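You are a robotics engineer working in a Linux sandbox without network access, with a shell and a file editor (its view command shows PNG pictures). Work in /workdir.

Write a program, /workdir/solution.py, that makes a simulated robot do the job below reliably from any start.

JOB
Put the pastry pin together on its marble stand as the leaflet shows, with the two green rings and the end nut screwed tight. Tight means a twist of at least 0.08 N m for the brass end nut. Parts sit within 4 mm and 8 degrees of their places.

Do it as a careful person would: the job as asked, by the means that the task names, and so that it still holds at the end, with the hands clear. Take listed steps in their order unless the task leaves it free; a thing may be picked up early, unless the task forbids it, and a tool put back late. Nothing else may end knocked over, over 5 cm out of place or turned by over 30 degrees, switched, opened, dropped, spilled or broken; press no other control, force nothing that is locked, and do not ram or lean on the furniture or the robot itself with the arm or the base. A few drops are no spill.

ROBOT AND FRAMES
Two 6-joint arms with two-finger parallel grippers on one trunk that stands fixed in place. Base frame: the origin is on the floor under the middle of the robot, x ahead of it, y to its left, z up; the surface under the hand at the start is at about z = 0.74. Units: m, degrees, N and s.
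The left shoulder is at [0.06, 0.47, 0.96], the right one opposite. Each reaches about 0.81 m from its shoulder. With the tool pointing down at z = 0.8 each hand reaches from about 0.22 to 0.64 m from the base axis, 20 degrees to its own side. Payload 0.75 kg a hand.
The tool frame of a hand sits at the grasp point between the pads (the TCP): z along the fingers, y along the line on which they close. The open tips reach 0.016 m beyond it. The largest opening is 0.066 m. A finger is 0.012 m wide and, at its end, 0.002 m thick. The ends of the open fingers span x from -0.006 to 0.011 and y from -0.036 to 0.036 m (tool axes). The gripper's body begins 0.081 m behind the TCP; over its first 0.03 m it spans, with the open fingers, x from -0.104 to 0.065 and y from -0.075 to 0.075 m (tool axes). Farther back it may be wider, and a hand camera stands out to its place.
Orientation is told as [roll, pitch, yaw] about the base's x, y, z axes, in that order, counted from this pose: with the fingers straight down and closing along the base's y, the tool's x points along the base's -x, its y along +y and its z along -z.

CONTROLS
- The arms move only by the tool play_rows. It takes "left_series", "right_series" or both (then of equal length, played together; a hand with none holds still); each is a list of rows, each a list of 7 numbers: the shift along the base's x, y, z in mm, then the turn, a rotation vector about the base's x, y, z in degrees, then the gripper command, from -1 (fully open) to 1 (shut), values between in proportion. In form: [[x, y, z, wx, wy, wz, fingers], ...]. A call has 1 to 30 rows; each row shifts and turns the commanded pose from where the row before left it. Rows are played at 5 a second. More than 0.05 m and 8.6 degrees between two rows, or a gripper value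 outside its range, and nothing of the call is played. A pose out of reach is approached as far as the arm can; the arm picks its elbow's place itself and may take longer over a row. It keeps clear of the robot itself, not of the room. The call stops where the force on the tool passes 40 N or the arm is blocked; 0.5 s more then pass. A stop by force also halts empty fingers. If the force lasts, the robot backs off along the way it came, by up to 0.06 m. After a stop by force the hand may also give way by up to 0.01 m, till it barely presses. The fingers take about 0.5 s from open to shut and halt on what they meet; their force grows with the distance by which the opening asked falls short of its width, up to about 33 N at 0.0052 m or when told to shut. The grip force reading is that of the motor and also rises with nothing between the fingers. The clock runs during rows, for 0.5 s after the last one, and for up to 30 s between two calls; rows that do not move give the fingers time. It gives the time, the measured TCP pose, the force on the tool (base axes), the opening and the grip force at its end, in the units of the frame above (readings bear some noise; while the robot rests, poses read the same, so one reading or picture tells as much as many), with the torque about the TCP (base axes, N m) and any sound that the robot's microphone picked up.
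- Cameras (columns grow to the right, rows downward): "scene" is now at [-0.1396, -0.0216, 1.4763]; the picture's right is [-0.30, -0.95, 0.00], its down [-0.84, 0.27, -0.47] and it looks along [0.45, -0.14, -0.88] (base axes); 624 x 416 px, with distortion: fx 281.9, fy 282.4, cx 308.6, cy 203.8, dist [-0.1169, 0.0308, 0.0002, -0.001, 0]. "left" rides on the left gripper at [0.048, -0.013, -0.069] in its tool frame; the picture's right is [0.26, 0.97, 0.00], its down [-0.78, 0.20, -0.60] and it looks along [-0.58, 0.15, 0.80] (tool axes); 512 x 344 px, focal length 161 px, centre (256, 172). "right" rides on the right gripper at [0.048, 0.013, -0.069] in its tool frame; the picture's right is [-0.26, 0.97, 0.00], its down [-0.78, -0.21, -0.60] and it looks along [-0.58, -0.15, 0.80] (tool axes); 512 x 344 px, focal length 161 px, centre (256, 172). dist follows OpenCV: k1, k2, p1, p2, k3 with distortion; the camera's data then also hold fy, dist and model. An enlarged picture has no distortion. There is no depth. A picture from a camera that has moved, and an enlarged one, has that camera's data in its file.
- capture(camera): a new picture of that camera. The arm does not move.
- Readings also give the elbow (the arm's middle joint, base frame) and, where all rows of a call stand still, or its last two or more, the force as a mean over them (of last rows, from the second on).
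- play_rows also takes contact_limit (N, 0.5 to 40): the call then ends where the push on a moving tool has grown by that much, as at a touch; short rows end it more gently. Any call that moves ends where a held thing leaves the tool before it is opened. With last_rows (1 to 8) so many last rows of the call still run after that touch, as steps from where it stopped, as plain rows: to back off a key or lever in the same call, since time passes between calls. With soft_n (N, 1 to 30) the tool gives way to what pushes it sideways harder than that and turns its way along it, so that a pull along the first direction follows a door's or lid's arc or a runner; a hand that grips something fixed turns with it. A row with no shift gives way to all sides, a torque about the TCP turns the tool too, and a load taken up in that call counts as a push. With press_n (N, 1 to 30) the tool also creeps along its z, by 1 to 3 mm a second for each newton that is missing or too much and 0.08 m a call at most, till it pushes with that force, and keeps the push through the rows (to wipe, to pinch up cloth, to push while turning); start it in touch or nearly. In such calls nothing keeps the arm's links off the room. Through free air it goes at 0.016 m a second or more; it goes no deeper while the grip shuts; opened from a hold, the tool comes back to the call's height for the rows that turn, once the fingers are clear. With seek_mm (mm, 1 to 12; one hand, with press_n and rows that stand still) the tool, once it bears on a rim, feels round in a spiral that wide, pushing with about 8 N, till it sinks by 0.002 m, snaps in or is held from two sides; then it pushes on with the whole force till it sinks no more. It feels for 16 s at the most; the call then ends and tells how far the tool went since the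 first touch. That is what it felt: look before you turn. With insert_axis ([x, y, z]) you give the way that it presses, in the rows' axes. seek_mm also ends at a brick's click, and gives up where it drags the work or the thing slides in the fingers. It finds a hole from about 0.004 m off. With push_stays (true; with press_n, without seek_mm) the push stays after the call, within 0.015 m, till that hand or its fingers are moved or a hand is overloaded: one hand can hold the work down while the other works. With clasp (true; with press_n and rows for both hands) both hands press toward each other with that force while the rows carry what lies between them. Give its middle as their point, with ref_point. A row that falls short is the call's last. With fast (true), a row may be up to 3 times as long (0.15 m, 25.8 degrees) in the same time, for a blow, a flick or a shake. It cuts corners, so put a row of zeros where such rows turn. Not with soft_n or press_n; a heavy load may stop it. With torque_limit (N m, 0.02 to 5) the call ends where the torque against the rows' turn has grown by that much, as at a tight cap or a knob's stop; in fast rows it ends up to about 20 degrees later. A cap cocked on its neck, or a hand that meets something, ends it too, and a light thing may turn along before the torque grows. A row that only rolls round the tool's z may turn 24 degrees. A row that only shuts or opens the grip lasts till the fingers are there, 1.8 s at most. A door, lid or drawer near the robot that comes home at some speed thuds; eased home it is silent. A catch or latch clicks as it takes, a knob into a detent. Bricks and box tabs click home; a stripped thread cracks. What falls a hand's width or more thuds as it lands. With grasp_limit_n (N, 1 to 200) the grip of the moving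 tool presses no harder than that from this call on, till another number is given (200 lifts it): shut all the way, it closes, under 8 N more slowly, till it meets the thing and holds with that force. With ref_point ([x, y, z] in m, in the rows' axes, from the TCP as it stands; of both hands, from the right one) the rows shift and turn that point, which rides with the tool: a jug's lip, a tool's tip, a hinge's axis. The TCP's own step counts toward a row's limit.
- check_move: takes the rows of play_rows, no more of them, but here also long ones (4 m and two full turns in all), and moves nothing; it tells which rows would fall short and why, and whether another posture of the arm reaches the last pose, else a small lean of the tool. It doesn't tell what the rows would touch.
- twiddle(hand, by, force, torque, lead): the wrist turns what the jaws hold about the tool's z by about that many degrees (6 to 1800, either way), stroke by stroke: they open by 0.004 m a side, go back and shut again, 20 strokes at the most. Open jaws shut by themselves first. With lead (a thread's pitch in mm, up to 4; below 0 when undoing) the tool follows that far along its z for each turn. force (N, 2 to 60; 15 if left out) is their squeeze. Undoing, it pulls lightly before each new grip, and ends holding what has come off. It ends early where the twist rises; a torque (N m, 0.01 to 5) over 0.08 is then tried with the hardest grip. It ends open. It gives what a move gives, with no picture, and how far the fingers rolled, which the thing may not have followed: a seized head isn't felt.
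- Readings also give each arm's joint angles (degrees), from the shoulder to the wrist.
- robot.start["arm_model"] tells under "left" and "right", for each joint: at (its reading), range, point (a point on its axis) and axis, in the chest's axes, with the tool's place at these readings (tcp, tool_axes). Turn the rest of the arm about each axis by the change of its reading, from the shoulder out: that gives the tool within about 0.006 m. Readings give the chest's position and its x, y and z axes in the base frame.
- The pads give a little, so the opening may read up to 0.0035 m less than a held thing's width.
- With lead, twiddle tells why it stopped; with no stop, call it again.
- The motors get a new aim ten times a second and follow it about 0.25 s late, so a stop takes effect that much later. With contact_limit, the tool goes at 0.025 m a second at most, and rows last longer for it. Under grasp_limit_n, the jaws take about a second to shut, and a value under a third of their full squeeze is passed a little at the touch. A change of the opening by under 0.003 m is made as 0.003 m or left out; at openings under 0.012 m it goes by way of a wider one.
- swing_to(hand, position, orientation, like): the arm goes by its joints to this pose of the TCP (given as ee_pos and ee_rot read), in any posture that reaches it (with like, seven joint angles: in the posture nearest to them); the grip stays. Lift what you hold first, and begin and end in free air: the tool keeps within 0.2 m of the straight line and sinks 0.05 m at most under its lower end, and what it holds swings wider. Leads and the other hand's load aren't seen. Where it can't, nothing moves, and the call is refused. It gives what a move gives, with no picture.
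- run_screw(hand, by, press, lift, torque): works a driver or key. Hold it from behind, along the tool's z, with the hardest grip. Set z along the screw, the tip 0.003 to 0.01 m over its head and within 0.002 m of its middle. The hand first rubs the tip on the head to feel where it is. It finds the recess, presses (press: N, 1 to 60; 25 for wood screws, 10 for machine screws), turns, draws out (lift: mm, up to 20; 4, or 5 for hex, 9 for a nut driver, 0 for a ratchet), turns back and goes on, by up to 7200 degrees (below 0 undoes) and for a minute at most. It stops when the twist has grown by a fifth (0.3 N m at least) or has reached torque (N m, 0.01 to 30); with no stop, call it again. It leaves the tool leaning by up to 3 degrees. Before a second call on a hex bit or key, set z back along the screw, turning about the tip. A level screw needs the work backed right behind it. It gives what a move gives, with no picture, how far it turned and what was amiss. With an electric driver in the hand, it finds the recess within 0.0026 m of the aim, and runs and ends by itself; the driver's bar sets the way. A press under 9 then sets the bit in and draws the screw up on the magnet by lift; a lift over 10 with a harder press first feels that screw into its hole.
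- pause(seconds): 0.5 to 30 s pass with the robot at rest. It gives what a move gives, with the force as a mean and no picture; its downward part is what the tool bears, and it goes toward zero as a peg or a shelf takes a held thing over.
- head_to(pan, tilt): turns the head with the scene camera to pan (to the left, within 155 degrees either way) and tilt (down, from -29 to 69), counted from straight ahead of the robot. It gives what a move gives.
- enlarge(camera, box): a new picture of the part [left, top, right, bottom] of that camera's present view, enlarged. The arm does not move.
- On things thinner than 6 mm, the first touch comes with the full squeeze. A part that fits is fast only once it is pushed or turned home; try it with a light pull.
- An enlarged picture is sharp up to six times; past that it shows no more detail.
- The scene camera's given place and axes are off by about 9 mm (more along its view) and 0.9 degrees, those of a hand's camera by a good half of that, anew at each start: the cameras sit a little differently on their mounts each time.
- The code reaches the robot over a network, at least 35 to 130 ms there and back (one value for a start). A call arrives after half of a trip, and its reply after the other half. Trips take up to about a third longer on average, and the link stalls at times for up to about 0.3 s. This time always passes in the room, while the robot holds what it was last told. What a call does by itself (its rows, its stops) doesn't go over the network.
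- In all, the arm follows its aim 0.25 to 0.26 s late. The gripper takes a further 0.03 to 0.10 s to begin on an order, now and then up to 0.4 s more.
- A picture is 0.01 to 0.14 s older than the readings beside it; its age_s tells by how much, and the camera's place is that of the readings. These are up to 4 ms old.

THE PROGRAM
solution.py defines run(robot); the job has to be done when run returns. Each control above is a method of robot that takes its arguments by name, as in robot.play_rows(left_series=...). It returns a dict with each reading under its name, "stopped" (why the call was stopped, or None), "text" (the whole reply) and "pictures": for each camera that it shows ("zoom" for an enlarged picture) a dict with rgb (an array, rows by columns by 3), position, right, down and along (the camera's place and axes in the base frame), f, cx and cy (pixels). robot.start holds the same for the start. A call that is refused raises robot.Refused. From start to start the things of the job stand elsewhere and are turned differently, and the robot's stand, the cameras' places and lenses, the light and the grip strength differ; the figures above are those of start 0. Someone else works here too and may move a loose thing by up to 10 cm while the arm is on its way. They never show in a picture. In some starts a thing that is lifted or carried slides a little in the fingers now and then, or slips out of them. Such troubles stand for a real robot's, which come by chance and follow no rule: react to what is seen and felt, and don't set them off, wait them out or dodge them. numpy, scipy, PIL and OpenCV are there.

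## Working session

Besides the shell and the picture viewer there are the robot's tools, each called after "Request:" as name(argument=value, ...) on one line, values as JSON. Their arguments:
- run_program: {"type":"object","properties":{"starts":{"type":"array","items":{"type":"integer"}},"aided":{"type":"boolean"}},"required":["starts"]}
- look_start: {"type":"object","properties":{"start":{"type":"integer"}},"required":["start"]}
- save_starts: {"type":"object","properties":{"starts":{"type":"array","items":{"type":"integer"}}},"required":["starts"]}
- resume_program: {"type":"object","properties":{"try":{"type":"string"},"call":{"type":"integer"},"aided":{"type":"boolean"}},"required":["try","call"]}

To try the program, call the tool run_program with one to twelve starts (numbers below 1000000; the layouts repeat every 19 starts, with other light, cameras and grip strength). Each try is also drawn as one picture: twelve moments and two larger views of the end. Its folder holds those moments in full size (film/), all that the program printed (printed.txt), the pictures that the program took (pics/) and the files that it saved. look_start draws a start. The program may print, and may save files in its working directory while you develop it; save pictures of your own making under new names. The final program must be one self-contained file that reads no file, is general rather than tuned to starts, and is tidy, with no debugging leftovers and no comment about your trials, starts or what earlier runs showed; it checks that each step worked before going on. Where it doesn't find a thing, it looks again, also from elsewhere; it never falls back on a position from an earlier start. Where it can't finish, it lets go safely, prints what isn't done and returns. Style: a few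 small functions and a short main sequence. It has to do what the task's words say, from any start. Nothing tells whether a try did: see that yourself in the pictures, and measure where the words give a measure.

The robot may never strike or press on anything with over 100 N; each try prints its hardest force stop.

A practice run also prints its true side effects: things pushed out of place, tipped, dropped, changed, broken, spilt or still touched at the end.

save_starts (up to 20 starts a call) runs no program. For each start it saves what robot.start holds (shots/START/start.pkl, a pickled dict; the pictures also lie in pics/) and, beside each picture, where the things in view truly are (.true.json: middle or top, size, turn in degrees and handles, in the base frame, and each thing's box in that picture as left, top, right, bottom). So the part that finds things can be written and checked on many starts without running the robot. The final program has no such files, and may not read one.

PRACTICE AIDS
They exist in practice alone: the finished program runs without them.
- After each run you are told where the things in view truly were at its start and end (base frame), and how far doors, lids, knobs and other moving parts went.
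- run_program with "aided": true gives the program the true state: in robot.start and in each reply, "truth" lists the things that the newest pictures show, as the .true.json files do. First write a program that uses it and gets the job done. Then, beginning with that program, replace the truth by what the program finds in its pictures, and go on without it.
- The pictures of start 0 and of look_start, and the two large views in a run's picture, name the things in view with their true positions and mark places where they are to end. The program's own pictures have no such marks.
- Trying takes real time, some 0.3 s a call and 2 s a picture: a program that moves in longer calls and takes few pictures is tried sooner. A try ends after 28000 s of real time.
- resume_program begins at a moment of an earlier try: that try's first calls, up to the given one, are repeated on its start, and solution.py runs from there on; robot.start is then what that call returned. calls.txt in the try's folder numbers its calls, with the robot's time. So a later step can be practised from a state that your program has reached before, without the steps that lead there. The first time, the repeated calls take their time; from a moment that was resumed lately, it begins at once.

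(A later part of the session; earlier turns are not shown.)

```bash
cd /workdir && cat src/d_bench.py
```

```text
# ---------------------------------------------------------------- what stands where

AXIS_HEIGHT = 49.9
SURVEYED = grid(np.arange(-210, 211, 3), np.arange(-450, 451, 3), [0])
LEVEL = spread(9, 0.5, 9, 0.3, 3, 0)
UPRIGHT = spread(9, 9, 0.3, 0.3, 0.3, 0)
FALLEN = spread(9, 3, 9, 3, 5, 0)
SLIDING = spread(0.4, 0.4, 1, 0.25, 0.25, 0)
NUDGED = spread(1, 0, 1, 0, 0.5, 0)
TINTS = {'green ring': lambda green, blue, light: (green > 0.45) & (green - blue > 0.3),
         'loose handle': lambda green, blue, light: (light < -0.3) & (green < 0.1),
         'end nut': lambda green, blue, light: (blue < -0.3) & (green > -0.2)}


class Bench:
    """The arms and all that is known about the table."""

    def __init__(self, robot):
        self.robot, self.arms = robot, []
        self.left, self.right = Arm(robot, 'left', self.arms), Arm(robot, 'right', self.arms)
        self.neck = Thing('neck')
        self.head, self.lens = Thing('scene', on=self.neck), None
        self.stand, self.leaflet = Thing('stand', STAND), Thing('leaflet', LEAFLET)
        self.cradle = Thing('stand', place=shift(y=AXIS_HEIGHT), on=self.stand)
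        self.barrel, self.axle = Thing('barrel', BARREL), Thing('axle', AXLE)
        self.handle, self.nut = Thing('loose handle', HANDLE), Thing('end nut', NUT)
        self.rings = [Thing('green ring', RING), Thing('green ring', RING)]
        self.parts = [self.barrel, self.axle, self.handle, self.nut, *self.rings]
        self.things, self.clutter, self.twist = [], np.zeros((0, 3)), 0

    def mounted(self):
        return [part for part in self.parts if part.on in (self.stand, self.barrel)]

    def seat(self, side, distance):
        """A place on the barrel's axis, with its z pointing outward on that side."""
        return Thing('pin', place=turn(y=90 - 90 * side) @ shift(z=distance), on=self.barrel)

    def obstacles(self, *but):
        """Points on the known things, and on the clutter."""
        return np.vstack([carry(t.pose, t.shape.cloud) for t in self.things if t not in but]), self.clutter

    def turn_head(self, tilt):
        self.robot.head_to(pan=0, tilt=tilt)
        self.lens = picture = self.robot.capture(camera='scene')['pictures']['scene']
        axes = Rotation.from_matrix(np.c_[picture['right'], picture['down'], picture['along']])
        self.neck.put(pose(np.array(picture['position']) * 1000, axes.as_matrix()))

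    def scene_view(self, *regions):
        """A picture from the head that takes in all these sets of points."""
        back = inv(self.head.pose)
        return View(self.head, joined([enlarged(self.robot, 'scene', self.lens, carry(back, points), 6) for points in regions]))

    def table_view(self):
        return self.scene_view(*[grid([260, 640], span, [TABLE, TABLE + 60]) for span in ([-440, 20], [-20, 440])])

    def survey(self):
        """Find the large things from the head; they also set the camera's pose right."""
        view, self.things = self.table_view(), []
        found = self.search(view, self.stand, spread(9, 14, 9, 0, 3, 0))
        level = shift(z=TABLE - self.stand.pose[2, 3])
        self.stand.put(level @ self.stand.pose)
        self.head.put((level if found else np.eye(4)) @ self.head.pose, self.neck)
        if not (found and self.search(view, self.barrel) and self.search(view, self.axle)):
            self.things = []
            raise Trouble('the stand, the barrel or the axle is not found')
        fit(view, self.things, {self.head: spread(9, 9, 9, 0.9, 0.9, 0.9), self.stand: spread(9, 0, 9, 0, 3, 0),
                                self.barrel: LEVEL, self.axle: LEVEL})
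        self.search(view, self.leaflet)

    def refresh(self):
        """See whether all is still where it was; look for what is not, with the hands' cameras too."""
        view, steps = self.table_view(), np.arange(-6, 6.1, 1.5)
        for thing in [self.stand, *self.parts]:
            if thing.on is None:
                view.screens, doubt = self.things, NUDGED * 9 if thing is self.stand else thing.doubt
                if thing not in self.things or not self.measure(view, [thing], {thing: doubt}, grid(steps, steps, [0]), least=0.6):
                    self.find(view, thing)
        if self.mounted():
            for part in set(self.mounted()) - set(self.inspect()):
                self.find(view, part)
        self.map_clutter(view)

    def find(self, view, thing):
        table = SURVEYED[::50] + [450, 0, TABLE]
        if not (self.search(view, thing) or any(self.search(arm.view(table), thing) for arm in self.arms if arm.calibrated)):
            raise Trouble(f'the {thing.name} is not found')

    def resting_poses(self, thing):
        """The ways in which the thing may rest, the usual one first, with how each may vary."""
        across, around = range(63, 118, 3), range(0, 360, 4)
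        if thing is self.stand:
            return [([lying(450, 0, 0, h) for h in across], LEVEL)]
        if thing is self.leaflet:
            return [([lying(*self.stand.pose[:2, 3] + [110, 0], 0, h) for h in across], LEVEL)]
        if thing is self.barrel:
            return [([lying(450, 0, 41, h) for h in across], LEVEL), ([lying(450, 0, 26, h) for h in around[:45]], FALLEN)]
        if thing is self.axle:
            return [([lying(450, 0, 26, h - 180) @ shift(z=95) for h in across], LEVEL),
                    ([lying(450, 0, 15, h) @ turn(x=-3.3) @ shift(z=95) for h in around], FALLEN)]
        (bottom, radius), top = thing.shape.outer[0], thing.shape.outer[-1, 0]
        ways = [([shift(450, 0, TABLE - bottom)], UPRIGHT)]
        if thing in self.rings:
            return ways + [([lying(450, 0, 12, h) @ turn(x=-lean) for h in around[::10] for lean in (55, 70, 82)], spread(5, 5, 4, 8, 8, 0))]
        return ways + [([lying(450, 0, radius, h) @ turn(x=5.5 * (thing is self.handle)) for h in around[::3]], FALLEN),
                       ([shift(450, 0, TABLE + top) @ turn(x=180)], UPRIGHT)]

    def search(self, view, thing, doubt=None):
        """Look for the thing all over the table."""
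        others = [other for other in self.things if other not in (thing, self.leaflet)]
        tinted, before, tried = self.tinted(view, thing), (thing.pose, thing.on), [(0.45, None, None)]
        nearby, steps = cv2.dilate(cv2.blur(tinted, (15, 15)), np.ones((31, 31))).clip(0, 0.35), np.arange(-6, 6.1, 1.5)
        region = SURVEYED / 3 if thing is self.leaflet else SURVEYED
        for rank, (places, usual) in enumerate(self.resting_poses(thing)):
            scores, view.screens = [], []
            for place in places:
                thing.put(place)
                spots = carry(place, thing.shape.corners.mean(0)) + region
                scores.append(view.scores([thing], region) * view.sample(nearby, spots))
            scores, view.screens = np.array(scores), others
            for _ in range(6):
                k, spot = np.unravel_index(scores.argmax(), scores.shape)
                scores[:, norm(region - region[spot], axis=1) < 15] = 0
                thing.put(pose(region[spot]) @ places[k])
                if all(norm(thing.pose[:3, 3] - other.pose[:3, 3]) > 25 for other in others):
                    quality = self.measure(view, [thing], {thing: usual if doubt is None else doubt}, grid(steps, steps, [0]))
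                    quality *= min(1, tinted[silhouette(view, thing) > 0].mean() / 0.45)
                    tried.append((quality - 0.05 * (rank > 0), thing.pose, usual))
            merit, place, usual = max(tried, key=lambda entry: entry[0])
            if merit > 0.72:
                break
        if place is None:
            thing.put(*before)
            return False
        thing.put(place)
        thing.doubt = usual
        self.things += [thing] * (thing not in self.things)
        return True

    @staticmethod
    def tinted(view, thing):
        """Which pixels have the thing's colour, judged against the table's."""
        if thing.name not in TINTS:
            return np.ones(view.rgb.shape[:2], np.float32)
        red, green, blue = np.log(cv2.GaussianBlur(view.rgb, (0, 0), 1) + 6.0).transpose(2, 0, 1)
        table = SURVEYED[::50] * 0.65 + [470, 40, TABLE]
        return np.float32(TINTS[thing.name](*[c - np.median(view.sample(c, table)) for c in (green - red, blue - green, green)]))

    def map_clutter(self, view):
        """Take every sharp edge that no known thing explains for something low that stands there."""
        slope = norm(np.dstack([cv2.Sobel(view.image, cv2.CV_32F, *d, scale=1 / 8) for d in ((1, 0), (0, 1))]), axis=2)
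        for thing in self.things:
            slope[cv2.dilate(silhouette(view, thing), np.ones((11, 11))) > 0] = 0
        spots = grid(np.arange(240, 660, 7), np.arange(-480, 481, 7), [TABLE])
        spots = spots[view.sample(cv2.dilate(slope, np.ones((7, 7))), spots) > 9]
        self.clutter = np.vstack([spots + [0, 0, height] for height in (12, 29)])

    def inspect(self):
        """Measure from the head how far each part lies along the pin; returns the parts that are seen."""
        parts, carriers = self.mounted(), [arm for arm in self.arms if arm.load]
        shown = [self.stand, *parts] + [arm.load for arm in carriers]
        view = self.scene_view(np.vstack([carry(t.pose, t.shape.corners * 1.1) for t in shown]))
        view.screens, steps = self.things + self.left.hand() + self.right.hand(), np.arange(-12, 12.1, 0.75)
        if not self.measure(view, [self.stand], {self.stand: NUDGED * 9}, grid(steps, steps, [0])):
            raise Trouble('the head does not see the stand')
        along = steps[:, None] * self.stand.pose[:3, 2]
        seen = [part for part in parts if self.measure(view, [part], {part: SLIDING * 9}, along)]
        return seen + [arm.load for arm in carriers if self.see_load(view, arm, 10, swings=arm.load is self.axle)]

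    def look(self, arm, things, free, reach=5, focus=None, turns=(0,)):
        """Measure things with the hand's camera; this corrects both their poses and the arm's."""
        if focus is None:
            focus = np.vstack([carry(thing.pose, thing.shape.corners) for thing in things])
        view = arm.view((focus[:, None] + grid(*[[-reach - 8, reach + 8]] * 2, [0])).reshape(-1, 3), self.things)
        if arm.load and not (self.see_load(view, arm, 3, least=0.6) or self.see_load(view, arm, 10)):
            raise Trouble(f'the {arm.load.name} is not seen in the hand')
        steps = np.arange(-reach, reach + 0.1, 1 + reach / 40)
        shifts = grid(steps, steps, np.linspace(-1, 1, 5) * min(reach, 5 + reach / 5))
        return self.measure(view, things, {arm: arm.doubt, **free}, shifts, pivots(pose(things[0].pose[:3, 3]) @ turn(x=90), turns))

    def see_load(self, view, arm, reach, least=0.45, swings=True):
        """Measure how the load has slid and swung between the fingers."""
        steps, length = np.arange(-reach, reach + 0.1), np.ptp(arm.load.shape.corners, axis=0).max()
        shifts = grid(steps, [-1, 0, 1], steps) @ arm.pose[:3, :3].T
        moves = pivots(arm.pose @ shift(z=arm.grip.depth), steps * min(2.5, 330 / length) if swings else [0])
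        doubt = arm.grip.slack * reach / 3 if swings else SLIDING * 4
        return self.measure(view, [arm.load], {arm.load: doubt}, shifts, moves, least)

    @staticmethod
    def measure(view, things, free, shifts, moves=(np.eye(4),), least=0.45):
        """Search the shifts after each of the moves, and fit from the best.

        Returns the fit's quality; a poor fit is undone and gives 0.
        """
        before, eye, found = {owner: owner.error for owner in free}, view.camera, []
        for move in moves:
            view.camera = Thing('trial', place=inv(move) @ eye.pose)
            scores = view.scores(things, shifts @ move[:3, :3])
            found.append((scores.max(), pose(shifts[scores.argmax()]) @ move))
        view.camera = eye
        quality, doubt = fit(view, things, free, max(found, key=lambda entry: entry[0])[1])
        for owner in free:
            if quality < least:
                owner.error = before[owner]
            elif isinstance(owner, Arm):
                owner.doubt = doubt[:15, :15]
            else:
                owner.put(owner.pose, owner.on)
        return quality * (quality >= least)


def offset(thing, seat):
    """The thing's place as seen from its seat."""
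    return carry(inv(seat.pose), thing.pose[:3, 3])


def silhouette(view, thing):
    mask = np.zeros(view.rgb.shape[:2], np.uint8)
    corners = view.project(carry(thing.pose, thing.shape.corners)).clip(0, view.size - 1).astype(np.int32)
    return cv2.fillConvexPoly(mask, cv2.convexHull(corners), 1)


# ---------------------------------------------------------------- planning

ROOM = np.array([8, 8, 20, 20, 20, 20])


def hold(station, tilt, pinch=(2, 0, 12)):
    """A part's pose in the tool that pinches its axis at `station`, leaning from it by `tilt`."""
    return pose(pinch) @ turn(x=180) @ turn(y=tilt) @ shift(z=-station)


def clearance(tool, points, *solids):
    """The room round each piece of the solids, which are given in the tool's frame."""
    near = carry(inv(tool), points[norm(points - tool[:3, 3], axis=1) < 270])
    return np.concatenate([solid.distances(near) for solid in solids])


def heights(tool, solid):
    """How high each piece of the solid is above the table or the robot's own deck."""
    pieces = [carry(tool, piece).T for piece in solid.pieces]
    return np.array([(z - np.where(x < DECK_FRONT, DECK_TOP, TABLE)).min() for x, _, z in pieces])


def cost(arm, tool, fingers, obstacles):
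    """How cramped and how strained the arm is with its tool at this pose."""
    q = arm.solve(tool)
    if q is None or heights(tool, BULK).min() < 8:
        return np.inf
    known, clutter = [clearance(tool, points, fingers, BULK) for points in obstacles]
    known[2:] = np.minimum(known[2:], heights(tool, BULK))
    crowding = [((ROOM - room).clip(0) ** 2).sum() / 10 + 30 * (room < 1).sum() for room in (known, clutter)]
    strain = np.array([45 - q[2], 25 - q[4], abs(q[3]) - 140, abs(q[5]) - 145]).clip(0)
    return crowding[0] + crowding[1] / 4 + (strain ** 2).sum() / 25 + norm(q - arm.home) / 100


def best_spin(arm, places, held, obstacles, opening=66, step=10):
    """The cheapest turn about the part's axis for taking it through the places, and its cost."""
    fingers, costs = finger_shape(opening), []
    for spin in range(0, 360, step):
        tools = [place @ turn(z=spin) @ inv(held) for place in places]
        reached = all(arm.solve(tool) is not None and arm.solve(lifted(tool, 50)) is not None for tool in tools)
        costs.append((max(cost(arm, tool, fingers, obstacles) for tool in tools) if reached else np.inf, spin))
    return min(costs)


def lifted(tool, rise):
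    """The tool's pose moved upward, square to the line on which the fingers close."""
    return pose(unit([0, 0, 1] - tool[2, 1] * tool[:3, 1]) * rise) @ tool


def travel(bench, arm, target):
    """Swing the arm to the target on the lowest way that keeps clear of things."""
    goal, points = arm.solve(target), np.vstack(bench.obstacles(arm.load))
    if goal is None:
        raise Trouble(f'the {arm.name} arm cannot reach its goal')
    solids = [finger_shape(arm.opening), BULK]
    if arm.load:
        solids.append(Solid([carry(inv(arm.pose) @ arm.load.pose, arm.load.shape.corners)]))

    def room(q):
        tool = arm.tool_at(q)
        return min(clearance(tool, points, *solids).min(), *[heights(tool, solid).min() for solid in solids])

    def raised(tool, rise):
        inward = unit((arm.shoulder[:3, 3] - tool[:3, 3]) * [1, 1, 0])
        return arm.solve(pose(inward * rise / 3 + [0, 0, rise]) @ tool)

    enough, ways = min(30, room(arm.joints) - 3, room(goal) - 3), []
    for rises in sorted(grid(*[[0, 40, 90, 160]] * 2), key=sum):
        stops = [raised(tool, rise) for tool, rise in zip((arm.pose, target), rises) if rise]
        if all(stop is not None for stop in stops):
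            path = arm.sweep(stops + [goal])
            ways.append((min(map(room, path)), path))
            if ways[-1][0] >= enough:
                break
    arm.follow(max(ways, key=lambda way: way[0])[1])


def go_home(bench, arm):
    if norm(arm.joints - arm.home) > 5:
        travel(bench, arm, arm.tool_at(arm.home))
        arm.swing_home()


# ---------------------------------------------------------------- calibration

def calibrate_camera(arm):
    """Find how the hand's camera sits on its mount from where it sees the fingers."""
    for opening in (66, 40, 55):
        arm.set_fingers(opening)
        view = View(arm.camera, arm.robot.capture(camera=arm.name)['pictures'][arm.name])
        free = {arm.camera: spread(5, 5, 5, 0.5, 0.5, 0.5)}
        if Bench.measure(view, [arm.fingers()], free, grid(*[np.arange(-16, 17, 1.6)] * 3), least=0.65):
            return
    raise Trouble(f'the {arm.name} camera does not show the fingers')


def calibrate_joints(bench, arm):
    """Look at the stand from postures that differ as much as they can."""
    centre = shift(*bench.stand.pose[:2, 3], TABLE + 25)
    obstacles, fingers = bench.obstacles(), finger_shape(66)
    tools = [centre @ turn(z=spin) @ inv(hold(0, tilt, (10, 0, 115))) for tilt in (-45, -25, 20, 35) for spin in range(0, 360, 15)]
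    tools = [tool for tool in tools if cost(arm, tool, fingers, obstacles) < 12 and clearance(tool, np.vstack(obstacles), fingers, BULK).min() > 38]
    visited, seen = [arm.home], 0
    while seen < 4:
        tools = [tool for tool in tools if arm.solve(tool) is not None]
        if not tools or len(visited) > 9:
            raise Trouble(f'the {arm.name} hand cannot see the stand')
        apart = [min(norm((arm.solve(tool) - q) * [3, 2, 2, 1, 1, 0.7]) for q in visited) for tool in tools]
        travel(bench, arm, tools.pop(np.argmax(apart) if seen else np.argmin(apart)))
        visited.append(arm.joints)
        reach, turns = (28, (-3, 0, 3)) if seen else (50, (-7, -3.5, 0, 3.5, 7))
        seen += bench.look(arm, [bench.stand, bench.barrel], {bench.barrel: spread(1.5, 1.5, 1.5, 0.3, 0.5, 0)}, reach, turns=turns) > 0
    arm.calibrated = True
```

```bash
cd /workdir && cat src/e_task.py
```

```text
# ---------------------------------------------------------------- handling

class Grip:
    """A way to hold a part that is `width` wide at `station`; `penalty` counts against choosing it."""

    def __init__(self, station, tilt, depth, width, opening, penalty=0):
        self.pose = hold(station, tilt, (3, 0, depth))
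        self.depth, self.width, self.opening, self.penalty = depth, width, opening, penalty
        lever = np.eye(6)
        lever[0, 4], lever[1, 3] = np.radians([-station, station])
        self.slack = lever @ spread(2, 0.6, 2, 0.5, 3, 0) @ lever.T


BARREL_GRIPS = [Grip(0, tilt, 5, 48, 66) for tilt in (72, 90, 108, -72, -90, -108)]
RING_GRIP = Grip(3, 30, 12, 56, 66)
ROD_GRIPS = [Grip(-28, tilt, 5, 8, 34, abs(tilt - 90) / 5) for tilt in (90, 70, 110, -90)]
HANDLE_GRIPS = [Grip(56, 50, 8, 25, 50)] + [Grip(40, tilt, 8, 25, 50, 15) for tilt in (50, 70, 90, 110)]
NUT_GRIPS = [Grip(6.3, 35, 12, 26, 48)] + [Grip(6.3, tilt, 12, 26, 48, 10) for tilt in (15, 60, 85)]
TURNING_GRIPS = [Grip(50, tilt, 8, 25, 40) for tilt in (80, 65, 95, 50)]
BACKSTOP = Grip(4.5, 50, 15.5, 0, 37)
RING_SEAT, FLANGE_SEAT, NUT_SEAT, ROD_LENGTH = 84.5, 90, 160, 260


class Course:
    """The tool's poses that keep a grip lined up with a thing while its measured pose changes."""

    def __init__(self, bench, arm, goal, grip, outs=(0,), part=None):
        self.arm, self.goal, self.grip = arm, goal, grip
        places = [goal.pose @ shift(z=out) for out in outs]
        obstacles = bench.obstacles(arm.load, goal, part, *(bench.mounted() if goal.on else ()))
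        self.cost, self.spin = best_spin(arm, places, grip.pose, obstacles, grip.opening)
        self.cost += grip.penalty

    def at(self, out=0, rise=0):
        if self.cost == np.inf:
            raise Trouble(f'the {self.arm.name} hand cannot reach the {self.goal.name}')
        held = inv(self.arm.pose) @ self.arm.load.pose if self.arm.load else self.grip.pose
        return lifted(self.goal.pose @ shift(z=out) @ turn(z=self.spin) @ inv(held), rise)


def easiest(courses):
    return min(courses, key=lambda course: course.cost)


def see_pin(bench, arm, reach, focus=None):
    """Measure the stand and all that lies on it with the hand's camera."""
    free = {bench.stand: NUDGED, **{part: SLIDING for part in bench.mounted()}}
    if not bench.look(arm, list(free), free, reach, focus):
        raise Trouble(f'the {arm.name} hand does not see the stand')


def shut(arm, grip, part):
    arm.grip = grip
    arm.set_fingers(0)
    if not arm.holds():
        raise Trouble(f'the {arm.name} hand has not got the {part.name}')


def free_hand(bench, arm, opening):
    if arm.load:
        put_down(bench, arm)
        withdraw(bench, arm)
    arm.set_fingers(opening)


def grasp(bench, course):
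    """Bring the open fingers round a part from above, looking at it on the way, and shut them."""
    arm, part = course.arm, course.goal
    free_hand(bench, arm, course.grip.opening)
    travel(bench, arm, course.at(rise=50))
    for reach, rise, within in ((20, 22, 3), (5, 0, 1.3)):
        if part.on:
            see_pin(bench, arm, reach / 2)
        elif not bench.look(arm, [part], {part: part.doubt}, reach):
            raise Trouble(f'the {part.name} is not where it was')
        arm.settle(course.at(rise=rise), within, stride=7)
    shut(arm, course.grip, part)


def take_up(arm, part):
    part.put(arm.pose @ arm.grip.pose, arm)
    arm.load = part


def pick(bench, course):
    grasp(bench, course)
    course.goal.rested = course.goal.pose
    take_up(course.arm, course.goal)
    course.arm.line(pose([0, 0, 40]) @ course.arm.pose, stride=8)


def fetch(bench, part, arms, grips, seat, outs):
    """Have the part in hand, held so that it can go to its seat; returns its course there."""
    if part.on in bench.arms:
        return Course(bench, part.on, seat, part.on.grip, outs)
    ways = [(Course(bench, arm, part, grip), Course(bench, arm, seat, grip, outs, part)) for arm in arms for grip in grips]
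    there, onward = min(ways, key=lambda way: way[0].cost + way[1].cost)
    onward.at()
    pick(bench, there)
    return onward


def leave_on(arm, support):
    """From now on the load is borne by this thing, or by the table if there is none."""
    arm.load.put(arm.load.pose, support)
    arm.load = arm.way_back = None


def open_hand(arm):
    arm.relax()
    arm.set_fingers(arm.grip.opening)


def line_up(bench, course, out, rises, see=None, within=1.0):
    """Bring the held part in line with its seat, `out` mm short of it, looking from each height on the way."""
    arm, focus = course.arm, carry(course.goal.pose, grid([-35, 35], [-35, 35], [out - 30, out]))
    travel(bench, arm, course.at(out + 8, rises[0]))
    for reach, rise in zip((10, 4, 4), [*rises[1:], 0]):
        see() if see else see_pin(bench, arm, reach, focus)
        arm.settle(course.at(out + rise / 4, rise), 3 if rise else within, stride=8)
    arm.way_back = arm.pose


def advance(arm, part, seat, out, stride=3):
    """Move the hand straight along the pin until the part that it grips should be `out` mm from its seat."""
    arm.line(pose(seat.pose[:3, 2] * (out - offset(part, seat)[2])) @ arm.pose, stride, learn=False)


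def check_seated(bench, part, seat, within):
    if part not in bench.inspect() or offset(part, seat)[2] > within or norm(offset(part, seat)[:2]) > 6:
        raise Trouble(f'the {part.name} has not gone onto its seat')


def withdraw(bench, arm):
    """Bring the hand home. It keeps a load that is free of the pin, and lets go of all else."""
    if arm.load and not arm.holds():
        leave_on(arm, None)
    if arm.command == 1 and not arm.load:
        open_hand(arm)
    target, arm.way_back = arm.way_back, None
    if target is not None:
        arm.line(target, stride=6, learn=False)
    if arm.pose[2, 3] < TABLE + 90 and arm.solve(lifted(arm.pose, 50)) is not None:
        arm.line(lifted(arm.pose, 50))
    go_home(bench, arm)


def in_the_way(bench, part, margin=0):
    """Whether a part on the table is under the pin, or where the hands have to work at its ends."""
    across, _, along = offset(part, bench.cradle)
    return abs(along) < 340 and abs(across) < margin + (95 if part.shape is HANDLE else 65)


def put_down(bench, arm):
    """Set a long load back where it was taken from, and a small one on a free spot out of the way."""
    part = arm.load
    spots = [Thing('table', part.shape, part.rested)]
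    if part not in (bench.barrel, bench.axle):
        taken = cKDTree(np.vstack(bench.obstacles(part))[:, :2])
        places = grid(np.arange(280, 620, 15), np.arange(0, 400, 15) * arm.side, [part.rested[2, 3]])
        spots = [Thing('table', part.shape, pose(place, part.rested[:3, :3])) for place in places]
        spots = [spot for spot in spots if not in_the_way(bench, spot, 15)]
        spots.sort(key=lambda spot: -taken.query(carry(spot.pose, part.shape.cloud)[:, :2])[0].min().clip(0, 45)
                   + norm(spot.pose[:3, 3] - part.rested[:3, 3]) / 20)
    course = easiest(Course(bench, arm, spot, arm.grip) for spot in spots[:8])
    travel(bench, arm, course.at(rise=40))
    arm.settle(course.at(rise=5), within=2, stride=6)
    arm.line(course.at(rise=-1.5), stride=2, learn=False)
    leave_on(arm, None)
    open_hand(arm)


def hand_over(bench, giver, taker):
    """Pass the ring from one hand to the other, whose fingers take it crosswise from behind."""
    free_hand(bench, taker, 66)
    ring, fingers, obstacles, ways = giver.load, finger_shape(66), bench.obstacles(giver.load), []
    for x, y, spin, quarter in grid([330, 380, 430], [-60, 0, 60], np.arange(0, 360, 15), [-90, 90]):
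        place = lying(x, y, 140, 90 * giver.side) @ turn(z=spin)
        tools = [place @ inv(RING_GRIP.pose), place @ turn(z=quarter) @ turn(y=180) @ inv(RING_GRIP.pose)]
        ways.append((sum(cost(arm, tool, fingers, obstacles) for arm, tool in zip((giver, taker), tools)), tools[0], quarter))
    _, tool, quarter = min(ways, key=lambda way: way[0])
    travel(bench, giver, tool)
    giver.relax()

    def behind(out):
        return ring.pose @ turn(z=quarter) @ turn(y=180) @ shift(z=out) @ inv(RING_GRIP.pose)

    travel(bench, taker, behind(60))
    taker.way_back = taker.pose
    for out, reach in ((18, 14), (0, 4)):
        if not bench.look(taker, [ring], {ring: spread(3, 3, 3, 1, 2, 0)}, reach):
            raise Trouble('the ring is not seen in the other hand')
        taker.settle(behind(out), within=1.3 + out / 10, stride=6)
    shut(taker, RING_GRIP, ring)
    take_up(taker, ring)
    giver.load = taker.way_back = None
    giver.way_back = shift(y=45 * giver.side) @ giver.pose
    withdraw(bench, giver)


# ---------------------------------------------------------------- the steps

ENOUGH_TWIST = 0.14
HEAD_TILTS, MOST_STEPS, MOST_SETBACKS = (46, 50, 43), 30, 9


def move_aside(bench, part, grips):
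    if not bench.left.load:
        pick(bench, easiest(Course(bench, bench.left, part, grip) for grip in grips))
    put_down(bench, bench.left)


def lay_barrel(bench):
    course = fetch(bench, bench.barrel, bench.arms, BARREL_GRIPS, bench.cradle, (0,))
    arm = course.arm
    travel(bench, arm, course.at(rise=45))
    for rise, reach in ((12, 12), (3, 4)):
        see_pin(bench, arm, reach)
        arm.settle(course.at(rise=rise), within=1.3, stride=6)
    arm.line(course.at(rise=-1), learn=False)
    leave_on(arm, bench.stand)
    bench.barrel.put(bench.cradle.pose, bench.stand)


def centre_barrel(bench):
    """Slide the barrel, with all that is on it, to the middle of the stand."""
    excess = bench.cradle.pose[:3, 2] * offset(bench.barrel, bench.cradle)[2]
    course = easiest(Course(bench, arm, bench.barrel, grip) for arm in bench.arms for grip in BARREL_GRIPS)
    grasp(bench, course)
    course.arm.drag(-excess)
    bench.barrel.put(bench.cradle.pose, bench.stand)


def ring_on(bench, arm):
    return any(ring.on is bench.barrel and norm(offset(ring, bench.seat(arm.side, RING_SEAT))) < 8 for ring in bench.rings)


def backstop(bench, arm):
    """The course on which the fingertips meet the barrel's shoulder or ring."""
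    free_hand(bench, arm, BACKSTOP.opening)
    return Course(bench, arm, bench.seat(arm.side, RING_SEAT + (4.5 if ring_on(bench, arm) else -4.5)), BACKSTOP, (0, 20))


def back_up_barrel(bench, course):
    """Set the fingertips against the barrel, so that it cannot give way."""
    line_up(bench, course, 12, (45,), within=2)
    course.arm.settle(course.at(), within=1.5, stride=3)
    course.arm.relax()
    bench.inspect()


def fit_ring(bench, arm):
    other = bench.left if arm is bench.right else bench.right
    if arm.load not in bench.rings and other.load not in bench.rings:
        courses = [Course(bench, hand, ring, RING_GRIP) for hand in bench.arms for ring in bench.rings if not ring.on]
        pick(bench, min(courses, key=lambda course: course.cost + 15 * (course.arm is other)))
    if arm.load not in bench.rings:
        hand_over(bench, other, arm)
    back_up_barrel(bench, backstop(bench, other))
    course = Course(bench, arm, bench.seat(arm.side, RING_SEAT), RING_GRIP, (0, 20))
    line_up(bench, course, 14, (45, 0))
    arm.line(course.at(-2), stride=3, learn=False)
    check_seated(bench, arm.load, course.goal, 3.5)
    leave_on(arm, bench.barrel)


def see_axle(bench):
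    """Measure the held axle from the head, and its depth along the head's line of sight from the left hand."""
    axle, steps = bench.axle, np.arange(-6, 6.1, 1.5)
    if axle not in bench.inspect():
        raise Trouble('the head does not see the axle in the hand')
    see_pin(bench, bench.left, 6)
    x, y, _ = offset(bench.head, axle)
    sight = axle.pose @ turn(z=np.degrees(np.arctan2(y, x)))
    axes = block_diag(*[(inv(axle.pose) @ sight)[:3, :3]] * 2)
    view = bench.left.view(carry(axle.pose, AXLE.corners * 1.2), [*bench.things, *bench.right.hand()], zoom=4)
    if not bench.measure(view, [axle], {axle: axes @ spread(3, 0, 0, 0, 1.5, 0) @ axes.T},
                         steps[:, None] * sight[:3, 0], pivots(sight, np.arange(-3, 3.1, 0.3))):
        raise Trouble('the left hand does not see the axle')


def insert_axle(bench, seat):
    """Feed the axle in, held where it balances, until the fingers are near the barrel."""
    arm, axle, stop = bench.right, bench.axle, backstop(bench, bench.left)
    course = fetch(bench, axle, [arm], ROD_GRIPS, seat, (ROD_LENGTH + 5, 46))
    travel(bench, bench.left, stop.at(12, 110))
    line_up(bench, course, ROD_LENGTH + 10, (45, 0, 0), partial(see_axle, bench), 1.5)
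    arm.relax()
    back_up_barrel(bench, stop)
    arm.settle(course.at(ROD_LENGTH + 3), stride=3)
    arm.line(course.at(ROD_LENGTH - 20), stride=3, learn=False)
    check_seated(bench, axle, seat, ROD_LENGTH - 10)
    arm.line(course.at(46), stride=6, learn=False)
    check_seated(bench, axle, seat, 70)
    leave_on(arm, bench.barrel)
    axle.put(seat.pose @ shift(z=offset(axle, seat)[2]), bench.barrel)
    open_hand(arm)
    arm.line(lifted(arm.pose, 50))


def rod_tip(bench):
    return Thing('rod', place=shift(z=-ROD_LENGTH) @ turn(y=180), on=bench.axle)


def take_hold(bench, arm, part, grips):
    """Grip a part that is on the pin, and hold it still."""
    grasp(bench, easiest(Course(bench, arm, part, grip) for grip in grips))
    arm.relax()


def push_home(bench, arm, part, seat):
    """Push a part that the hand grips along the pin against its seat."""
    for _ in range(2):
        arm.drag(-seat.pose[:3, 2] * max(offset(part, seat)[2], 0.5), stride=4)
        part.put(seat.pose, bench.barrel)
        if part in bench.inspect() and offset(part, seat)[2] < 2:
            return
    raise Trouble(f'the {part.name} does not go home')


def fit_axle(bench):
    seat = bench.seat(-1, FLANGE_SEAT)
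    if bench.axle in bench.mounted():
        back_up_barrel(bench, backstop(bench, bench.left))
    else:
        insert_axle(bench, seat)
    take_hold(bench, bench.right, bench.axle, HANDLE_GRIPS)
    push_home(bench, bench.right, bench.axle, seat)


def fit_handle(bench):
    arm, handle, seat = bench.left, bench.handle, bench.seat(1, FLANGE_SEAT)
    take_hold(bench, bench.right, bench.axle, HANDLE_GRIPS)
    if handle in bench.mounted():
        take_hold(bench, arm, handle, HANDLE_GRIPS)
    else:
        course = fetch(bench, handle, [arm], HANDLE_GRIPS, rod_tip(bench), (8, -80))
        line_up(bench, course, 7, (115,), within=1.3)
        arm.line(course.at(-18), stride=2, learn=False)
        check_seated(bench, handle, course.goal, -11)
        advance(arm, handle, seat, 15, stride=6)
        leave_on(arm, bench.barrel)
    push_home(bench, arm, handle, seat)


class Crank:
    """Turns the axle by its handle with the right hand, stroke by stroke."""

    def __init__(self, bench):
        self.bench, self.arm = bench, bench.right
        obstacles, fingers, self.stroke = bench.obstacles(bench.nut, *bench.mounted()), finger_shape(40), []
        for grip in TURNING_GRIPS:
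            run = []
            for spin in range(200, 341, 5):
                held = turn(z=spin) @ inv(grip.pose)
                run = run + [held] if cost(self.arm, self.tool(held), fingers, obstacles) < 12 else []
                if len(run) > len(self.stroke):
                    self.stroke = run
        if len(self.stroke) < 5:
            raise Trouble('the right hand has no room to turn the axle')
        self.angle, self.arm.grip = 5 * (len(self.stroke) - 1), TURNING_GRIPS[0]
        open_hand(self.arm)
        self.arm.line(self.tool(self.stroke[len(self.stroke) // 2]))
        self.swing(self.stroke[len(self.stroke) // 2:])

    def tool(self, held, out=0):
        return self.bench.cradle.pose @ turn(y=180) @ shift(z=FLANGE_SEAT + out) @ held

    def swing(self, helds, out=0, learn=True):
        path = [self.arm.solve(self.tool(held, out)) for held in helds]
        if any(q is None for q in path):
            raise Trouble('the right hand cannot follow the turn')
        self.arm.follow(path, learn)

    def turn(self, push=0):
        """One stroke and the way back; returns the twist that the left hand feels in the nut."""
        shut(self.arm, self.arm.grip, self.bench.axle)
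        self.swing(self.stroke[-2::-1], -push, learn=False)
        loaded = self.felt()
        self.arm.set_fingers(self.arm.grip.opening)
        self.swing(self.stroke[1:])
        return loaded - self.felt()

    def felt(self):
        arm, nut = self.bench.left, self.bench.cradle.pose @ shift(z=NUT_SEAT)
        torque = arm.reply['left_torque'] + np.cross((arm.pose - nut)[:3, 3] / 1000, arm.reply['left_ft_force'])
        return torque @ nut[:3, 2]


def start_nut(bench, crank):
    """Set the nut on the rod's tip, turn the thread in, and try it with a light pull."""
    arm, nut = bench.left, bench.nut
    shut(crank.arm, crank.arm.grip, bench.axle)
    crank.arm.relax()
    course = fetch(bench, nut, [arm], NUT_GRIPS, rod_tip(bench), (10, -10))
    line_up(bench, course, 4, (50, 25), within=0.8)
    if nut not in bench.inspect():
        raise Trouble('the nut is not seen in the hand')
    advance(arm, nut, course.goal, -3.5, stride=1.5)
    arm.relax()
    for _ in range(500 // crank.angle):
        crank.turn(push=1.5)
    advance(arm, nut, course.goal, 7, stride=2)
    if not {nut, bench.axle} <= set(bench.inspect()) or offset(nut, course.goal)[2] > 1:
        raise Trouble('the thread has not taken')
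    leave_on(arm, bench.barrel)


def fit_nut(bench):
    arm, nut, seat = bench.left, bench.nut, bench.seat(1, NUT_SEAT)
    take_hold(bench, bench.right, bench.axle, HANDLE_GRIPS)
    crank = Crank(bench)
    if nut in bench.mounted():
        take_hold(bench, arm, nut, NUT_GRIPS)
    else:
        start_nut(bench, crank)
    centred = gap(nut.pose, bench.cradle.pose @ shift(z=NUT_SEAT))[:3]
    target, twists = pose(centred) @ arm.pose, [0]
    for part, distance in ((bench.barrel, 0), (nut, NUT_SEAT)):
        part.put(bench.cradle.pose @ shift(z=distance), part.on)
    for _ in range(3600 // crank.angle):
        if norm(gap(arm.pose, target)[:3]) > 2:
            arm.drag(gap(arm.pose, target)[:3])
        twists.append(crank.turn())
        if min(twists[-2:]) > ENOUGH_TWIST:
            check_seated(bench, nut, seat, 2.5)
            bench.twist = min(twists[-2:])
            return
    raise Trouble('the nut does not get tight')


def next_step(bench):
    """What is to be done next, in the leaflet's order; None when the pin is finished."""
    mounted = bench.mounted()

    def home(part, side):
        return bench.nut in mounted or part in mounted and norm(offset(part, bench.seat(side, FLANGE_SEAT))) < 3.5

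    for part, grips, before in ((bench.handle, HANDLE_GRIPS, bench.axle), (bench.nut, NUT_GRIPS, bench.handle)):
        if before not in mounted and part not in mounted and (part.on or in_the_way(bench, part)):
            return f'move the {part.name} aside', partial(move_aside, part=part, grips=grips)
    if bench.barrel not in mounted:
        return 'lay the barrel on the stand', lay_barrel
    if abs(offset(bench.barrel, bench.cradle)[2]) > (2.2 if bench.twist else 9):
        return 'centre the barrel', centre_barrel
    for arm in bench.arms:
        if not ring_on(bench, arm):
            return f'fit the {arm.name} ring', partial(fit_ring, arm=arm)
    if not home(bench.axle, -1):
        return 'fit the axle', fit_axle
    if not home(bench.handle, 1):
        return 'fit the loose handle', fit_handle
    return None if bench.twist else ('screw the nut tight', fit_nut)


def get_ready(bench):
    """Find the things and set cameras and arms right, as far as that is still to be done."""
    if not bench.things:
        for arm in bench.arms:
            arm.swing_home()
            calibrate_camera(arm)
        bench.survey()
    for arm in bench.arms:
        if not arm.calibrated:
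            bench.refresh()
            calibrate_joints(bench, arm)
            withdraw(bench, arm)


def hands_home(bench):
    for arm in bench.arms:
        if norm(arm.joints - arm.home) > 5:
            arm.relax()
    for arm in sorted(bench.arms, key=lambda arm: arm.load is not None):
        withdraw(bench, arm)


def let_go(bench):
    """Set down what is held and take the hands away."""
    for arm in bench.arms:
        with suppress(Trouble, bench.robot.Refused):
            withdraw(bench, arm)
            if arm.load:
                put_down(bench, arm)
                withdraw(bench, arm)


def run(robot):
    bench, task, setbacks = Bench(robot), 'find the parts', 0
    bench.turn_head(HEAD_TILTS[0])
    for _ in range(MOST_STEPS):
        try:
            get_ready(bench)
            hands_home(bench)
            bench.refresh()
            if not (step := next_step(bench)):
                return print(f'The pin is together; the nut took a twist of {bench.twist:.2f} N m.')
            task, action = step
            action(bench)
        except (Trouble, robot.Refused) as trouble:
            print(f'While trying to {task}: {trouble}.')
            setbacks += 1
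            if setbacks == MOST_SETBACKS:
                break
            bench.turn_head(HEAD_TILTS[setbacks % len(HEAD_TILTS)])
    let_go(bench)
    print(f'Not done: {task}, and the steps after it.')
```

```bash
cd /workdir && cat src/dbg.py ed.py mk.sh sm.sh lg.sh src/x_0.py src/x_e.py; ls; ls src
```

```text
import pickle,time as _time,traceback,sys,io
_fit=fit; _n=[0]; QUIET=[False]; LOG=open('log.txt','w'); CALLS=[0]; RAW=open('raw.txt','w'); T0=_time.time()
def log(*a): print(f'[{CALLS[0]}]',*a,file=LOG,flush=True)
def fit(view,things,free,guess=None,**k):
    before={o:o.pose for o in free}; on={o:o.on.pose for o in free if getattr(o,'on',None)}
    q,c=_fit(view,things,free,guess,**k)
    if not QUIET[0]:
        if getattr(view,'number',None) is None: _n[0]+=1; view.number=_n[0]; view.drawn=[]
        view.drawn+=[t for t in things if t not in view.drawn]
        cv2.imwrite(f'f{view.number:03d}.jpg',draw(view,view.drawn)[...,::-1])
        log(f'f{view.number:03d}',view.camera.name,round(float(q),2),*[f'{o.name[-6:]}{np.round(gap(inv(on[o])@before[o],inv(o.on.pose)@o.pose) if o in on else gap(before[o],o.pose),1)}' for o in free])
    return q,c
_search=Bench.search
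def search(self,view,thing,*a,**k):
    QUIET[0]=True; r=_search(self,view,thing,*a,**k); QUIET[0]=False; log('search',view.camera.name,thing.name,r,thing.pose[:3,3],thing.pose[:3,2]); return r
Bench.search=search
_settle=Arm.settle
def settle(self,*a,**k):
    MISS.clear(); r=_settle(self,*a,**k); log('settle',self.name,*MISS); return r
MISS=[]; _line=Arm.line
def line(self,target,*a,**k):
    _line(self,target,*a,**k); g=gap(self.pose,target); MISS.append(f'{g[:3].round(1)}{norm(g[3:]):.1f}')
Arm.line=line
Arm.settle=settle
_setf=Arm.set_fingers
def set_fingers(self,o,**k):
    _setf(self,o,**k)
    if not o: log('fingers',self.name,o,'->',round(self.opening,1),self.reply[self.name+'_grasp_force'])
Arm.set_fingers=set_fingers
_ti=Trouble.__init__
def _tinit(s,*a): log('TROUBLE',*a,'@',' < '.join(f.name for f in traceback.extract_stack()[-2:-8:-1])); Exception.__init__(s,*a)
Trouble.__init__=_tinit
_at=Course.at
def at(s,*a,**k):
    if not getattr(s,'told',0): s.told=1; log('COURSE',s.arm.name,s.goal.name,'cost',round(s.cost,1),'spin',s.spin,'pen',s.grip.penalty)
    return _at(s,*a,**k)
Course.at=at
_turn=Crank.turn
def cturn(s,*a,**k):
    r=_turn(s,*a,**k); log('twist',s.angle,round(r,2)); return r
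Crank.turn=cturn
_adv=advance
def advance(arm,part,seat,out,**k):
    a=offset(part,seat); p=arm.pose; _adv(arm,part,seat,out,**k); log('ADVANCE',part.name,a.round(1),out,'moved',gap(p,arm.pose)[:3].round(1))
_cs=check_seated
def check_seated(bench,part,seat,within):
    try: _cs(bench,part,seat,within)
    finally: log('SEATED',part.name,offset(part,seat).round(1),within)
class Proxy:
    def __init__(s,r): s._r=r; s.start=r.start; s.Refused=r.Refused
    def __getattr__(s,n):
        def f(**k):
            try: r=getattr(s._r,n)(**k)
            except s.Refused as e: log('REFUSED',n,e); raise
            CALLS[0]+=1
            print(CALLS[0],n,str({a:(len(b),b[:2]) if 'series' in a else b for a,b in k.items()}),'\n   ',r['text'].replace('\n',' | '),file=RAW,flush=True)
            if r.get('stopped'): log('STOPPED',r['stopped'])
            odd=[l for l in r['text'].split('\n') if any(w in l for w in('heard','sound','slid','slip','microph'))]
            if odd: log('SOUND',odd)
            if 'truth' in r and n=='enlarge' and k['camera']=='scene':
                for t in r['truth']: TRUTH[t['name']+str(t['centre'][1]>0 if 'orange' in t['name'] else '')]=t
                LAST[:]=r['truth']
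            return r
        return f
TRUTH={}; LAST=[]
def truth(bench):
    r=bench.robot.capture(camera='scene')
    if 'truth' in r:
        st=[t for t in r['truth'] if 'stand' in t['name']]
        if not st: return log('TRUE no stand')
        y=st[0]['yaw']%180; S=lying(*np.array(st[0]['centre'][:2])*1000,AXIS_HEIGHT,y)
        log('TRUE',st[0]['centre'],y,*[f"| {n} {np.round(carry(inv(S),np.array(t['centre'])*1000))} t{t['tilt']}" for n in ('barrel','green','axle','loose','brass') for t in r['truth'] if n in t['name']])
class _P(pickle.Pickler):
    def persistent_id(s,o):
        if isinstance(o,Proxy): return 'robot'
        if isinstance(o,type) and o.__name__ in('Bench','Arm','Thing','Lathe','Solid','Grip','Course'): return 'c'+o.__name__
        for k in('STAND','LEAFLET','BARREL','RING','HANDLE','AXLE','NUT'):
            if o is globals()[k]: return 'c'+k
def checkpoint(bench):
    with open(f'c{CALLS[0]}.pkl','wb') as f:
        pickle.dump((CALLS[0],bench.robot.start),f); _P(f).dump(bench)
def restore(robot,path):
    class U(pickle.Unpickler):
        def persistent_load(s,p): return robot if p=='robot' else globals()[p[1:]]
    with open('/workdir/runs/'+path+'.pkl','rb') as f:
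        CALLS[0],robot.start=pickle.load(f); b=U(f).load()
    for a in b.arms: a.pair=b.arms
    return b
_next=next_step
def next_step(bench):
    step=_next(bench); S=bench.cradle.pose
    log('HEAD',*[f"| {t.name} {np.round(carry(inv(S),t.pose[:3,3]),1)}" for t in bench.mounted()]); truth(bench); checkpoint(bench)
    log('STEP',step and step[0],f'real {_time.time()-T0:.0f}s'); return step
_drag=Arm.drag
def drag(s,way,*a,**k):
    p=s.pose; _drag(s,way,*a,**k); log('DRAG',s.name,way.round(1),gap(p,s.pose)[:3].round(1))
Arm.drag=drag
_run=run; RESUME=None
def run(robot):
    global Bench
    robot=Proxy(robot)
    if RESUME:
        b=restore(robot,RESUME); Bench.__new__=lambda *a: b; Bench.__init__=lambda *a: None
    _run(robot)
def sub(f,a,b):
    f='/workdir/src/'+{'a':'a_geom','b':'b_arm','c':'c_vis','d':'d_bench','e':'e_task','g':'dbg'}[f]+'.py'
    s=open(f).read(); assert s.count(a)==1,(f,s.count(a),a); open(f,'w').write(s.replace(a,b))
def func(f,name,new):
    """replace a top-level def/class or method by name"""
    import re
    f='/workdir/src/'+{'a':'a_geom','b':'b_arm','c':'c_vis','d':'d_bench','e':'e_task','g':'dbg'}[f]+'.py'
    L=open(f).read().split('\n'); hits=[i for i,l in enumerate(L) if re.match(r'\s{0,4}(def|class) '+name+r'\b',l)]; assert len(hits)==1,(name,hits)
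    i=hits[0]; ind=len(L[i])-len(L[i].lstrip()); j=i+1
    while j<len(L) and (not L[j].strip() or len(L[j])-len(L[j].lstrip())>ind): j+=1
    while not L[j-1].strip(): j-=1
    new=new.strip('\n').split('\n') if new else []
    if not new:
        while j<len(L) and not L[j].strip(): j+=1
    open(f,'w').write('\n'.join(L[:i]+new+L[j:]))
#!/bin/bash
cd /workdir/src
cat a_geom.py b_arm.py c_vis.py d_bench.py $(ls e_task.py 2>/dev/null) dbg_draw.py > ../lib.py
cat ../lib.py dbg.py $1 > ../solution.py
#!/bin/bash
# sm.sh RUNNUMBER : short summary of every try of a batch
for d in /workdir/runs/$1_start*; do echo "== $(basename $d)"; 
sed 's/  */ /g; s/\[ /[/g; s/-0\. /0 /g; s/-0\.\]/0]/g; s/\. / /g; s/\.\]/]/g' $d/log.txt > /tmp/l.txt
grep -E "STEP|TROUBLE|SOUND|REFUS" /tmp/l.txt | sed 's/ real.*//; s/STEP //; s/ < run.*//; s/ the / /g' | tr '\n' ';' | cut -c1-${W:-1500}; echo
grep TRUE /tmp/l.txt | tail -1 | cut -c1-220;  tail -n 1 $d/printed.txt; done
#!/bin/bash
# lg.sh RUN 'grep pattern' [firstPic nPics]
d=$(ls -d /workdir/runs/$1* | head -1)
sed 's/  */ /g; s/\[ /[/g; s/-0\. /0 /g; s/-0\.\]/0]/g; s/\. / /g; s/\.\]/]/g' $d/log.txt | grep -E "${2:-.}" | cut -c1-${W:-260}
tail -n 12 $d/printed.txt
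[ -n "$3" ] && python3 /workdir/tile.py /workdir/v/b.png 4 $(ls $d/f[0-9]*.jpg | tail -n +$3 | head -n ${4:-8})
true

RESUME='033_start8/c186'
_l2=Arm.line; B=[]
_fa=fit_axle
def fit_axle(bench):
    B[:]=[bench]
    try: _fa(bench)
    except Exception: log(traceback.format_exc())
    truth(bench); raise SystemExit
def line2(self,target,stride=10,learn=True):
    g=gap(self.pose,target)
    if B and self.load is B[0].axle and not learn and norm(g[:3])>100:
        s=self.pose; truth(B[0])
        for k in range(1,9):
            _l2(self,nudged(s,g*k/8),stride,learn); log('part',k,gap(self.pose,nudged(s,g*k/8)).round(1),self.reply['right_ft_force']); truth(B[0])
    else:
        _l2(self,target,stride,learn)
        if B and self.name=='right' and (B[0].axle.on is B[0].barrel or not learn): truth(B[0])
Arm.line=line2
E.pkl
an1.py
an2.py
an3.py
base.py
cal.pkl
ed.py
exp.py
lg.sh
lib.py
m1.py
m2.py
m3.py
m4.py
m5.py
m6.py
m7.py
mk.sh
pics
plan.py
rr.py
runs
shots
sm.sh
solution.py
src
src_v1
src_v2
start0
t1.py
t2.py
t3.py
t4.py
t5.py
tile.py
v
vis.py
a_geom.py
b_arm.py
c_vis.py
d_bench.py
dbg.py
dbg_draw.py
e_task.py
x_0.py
x_a.py
x_cal.py
x_collect.py
x_e.py
x_fric.py
x_p.py
```

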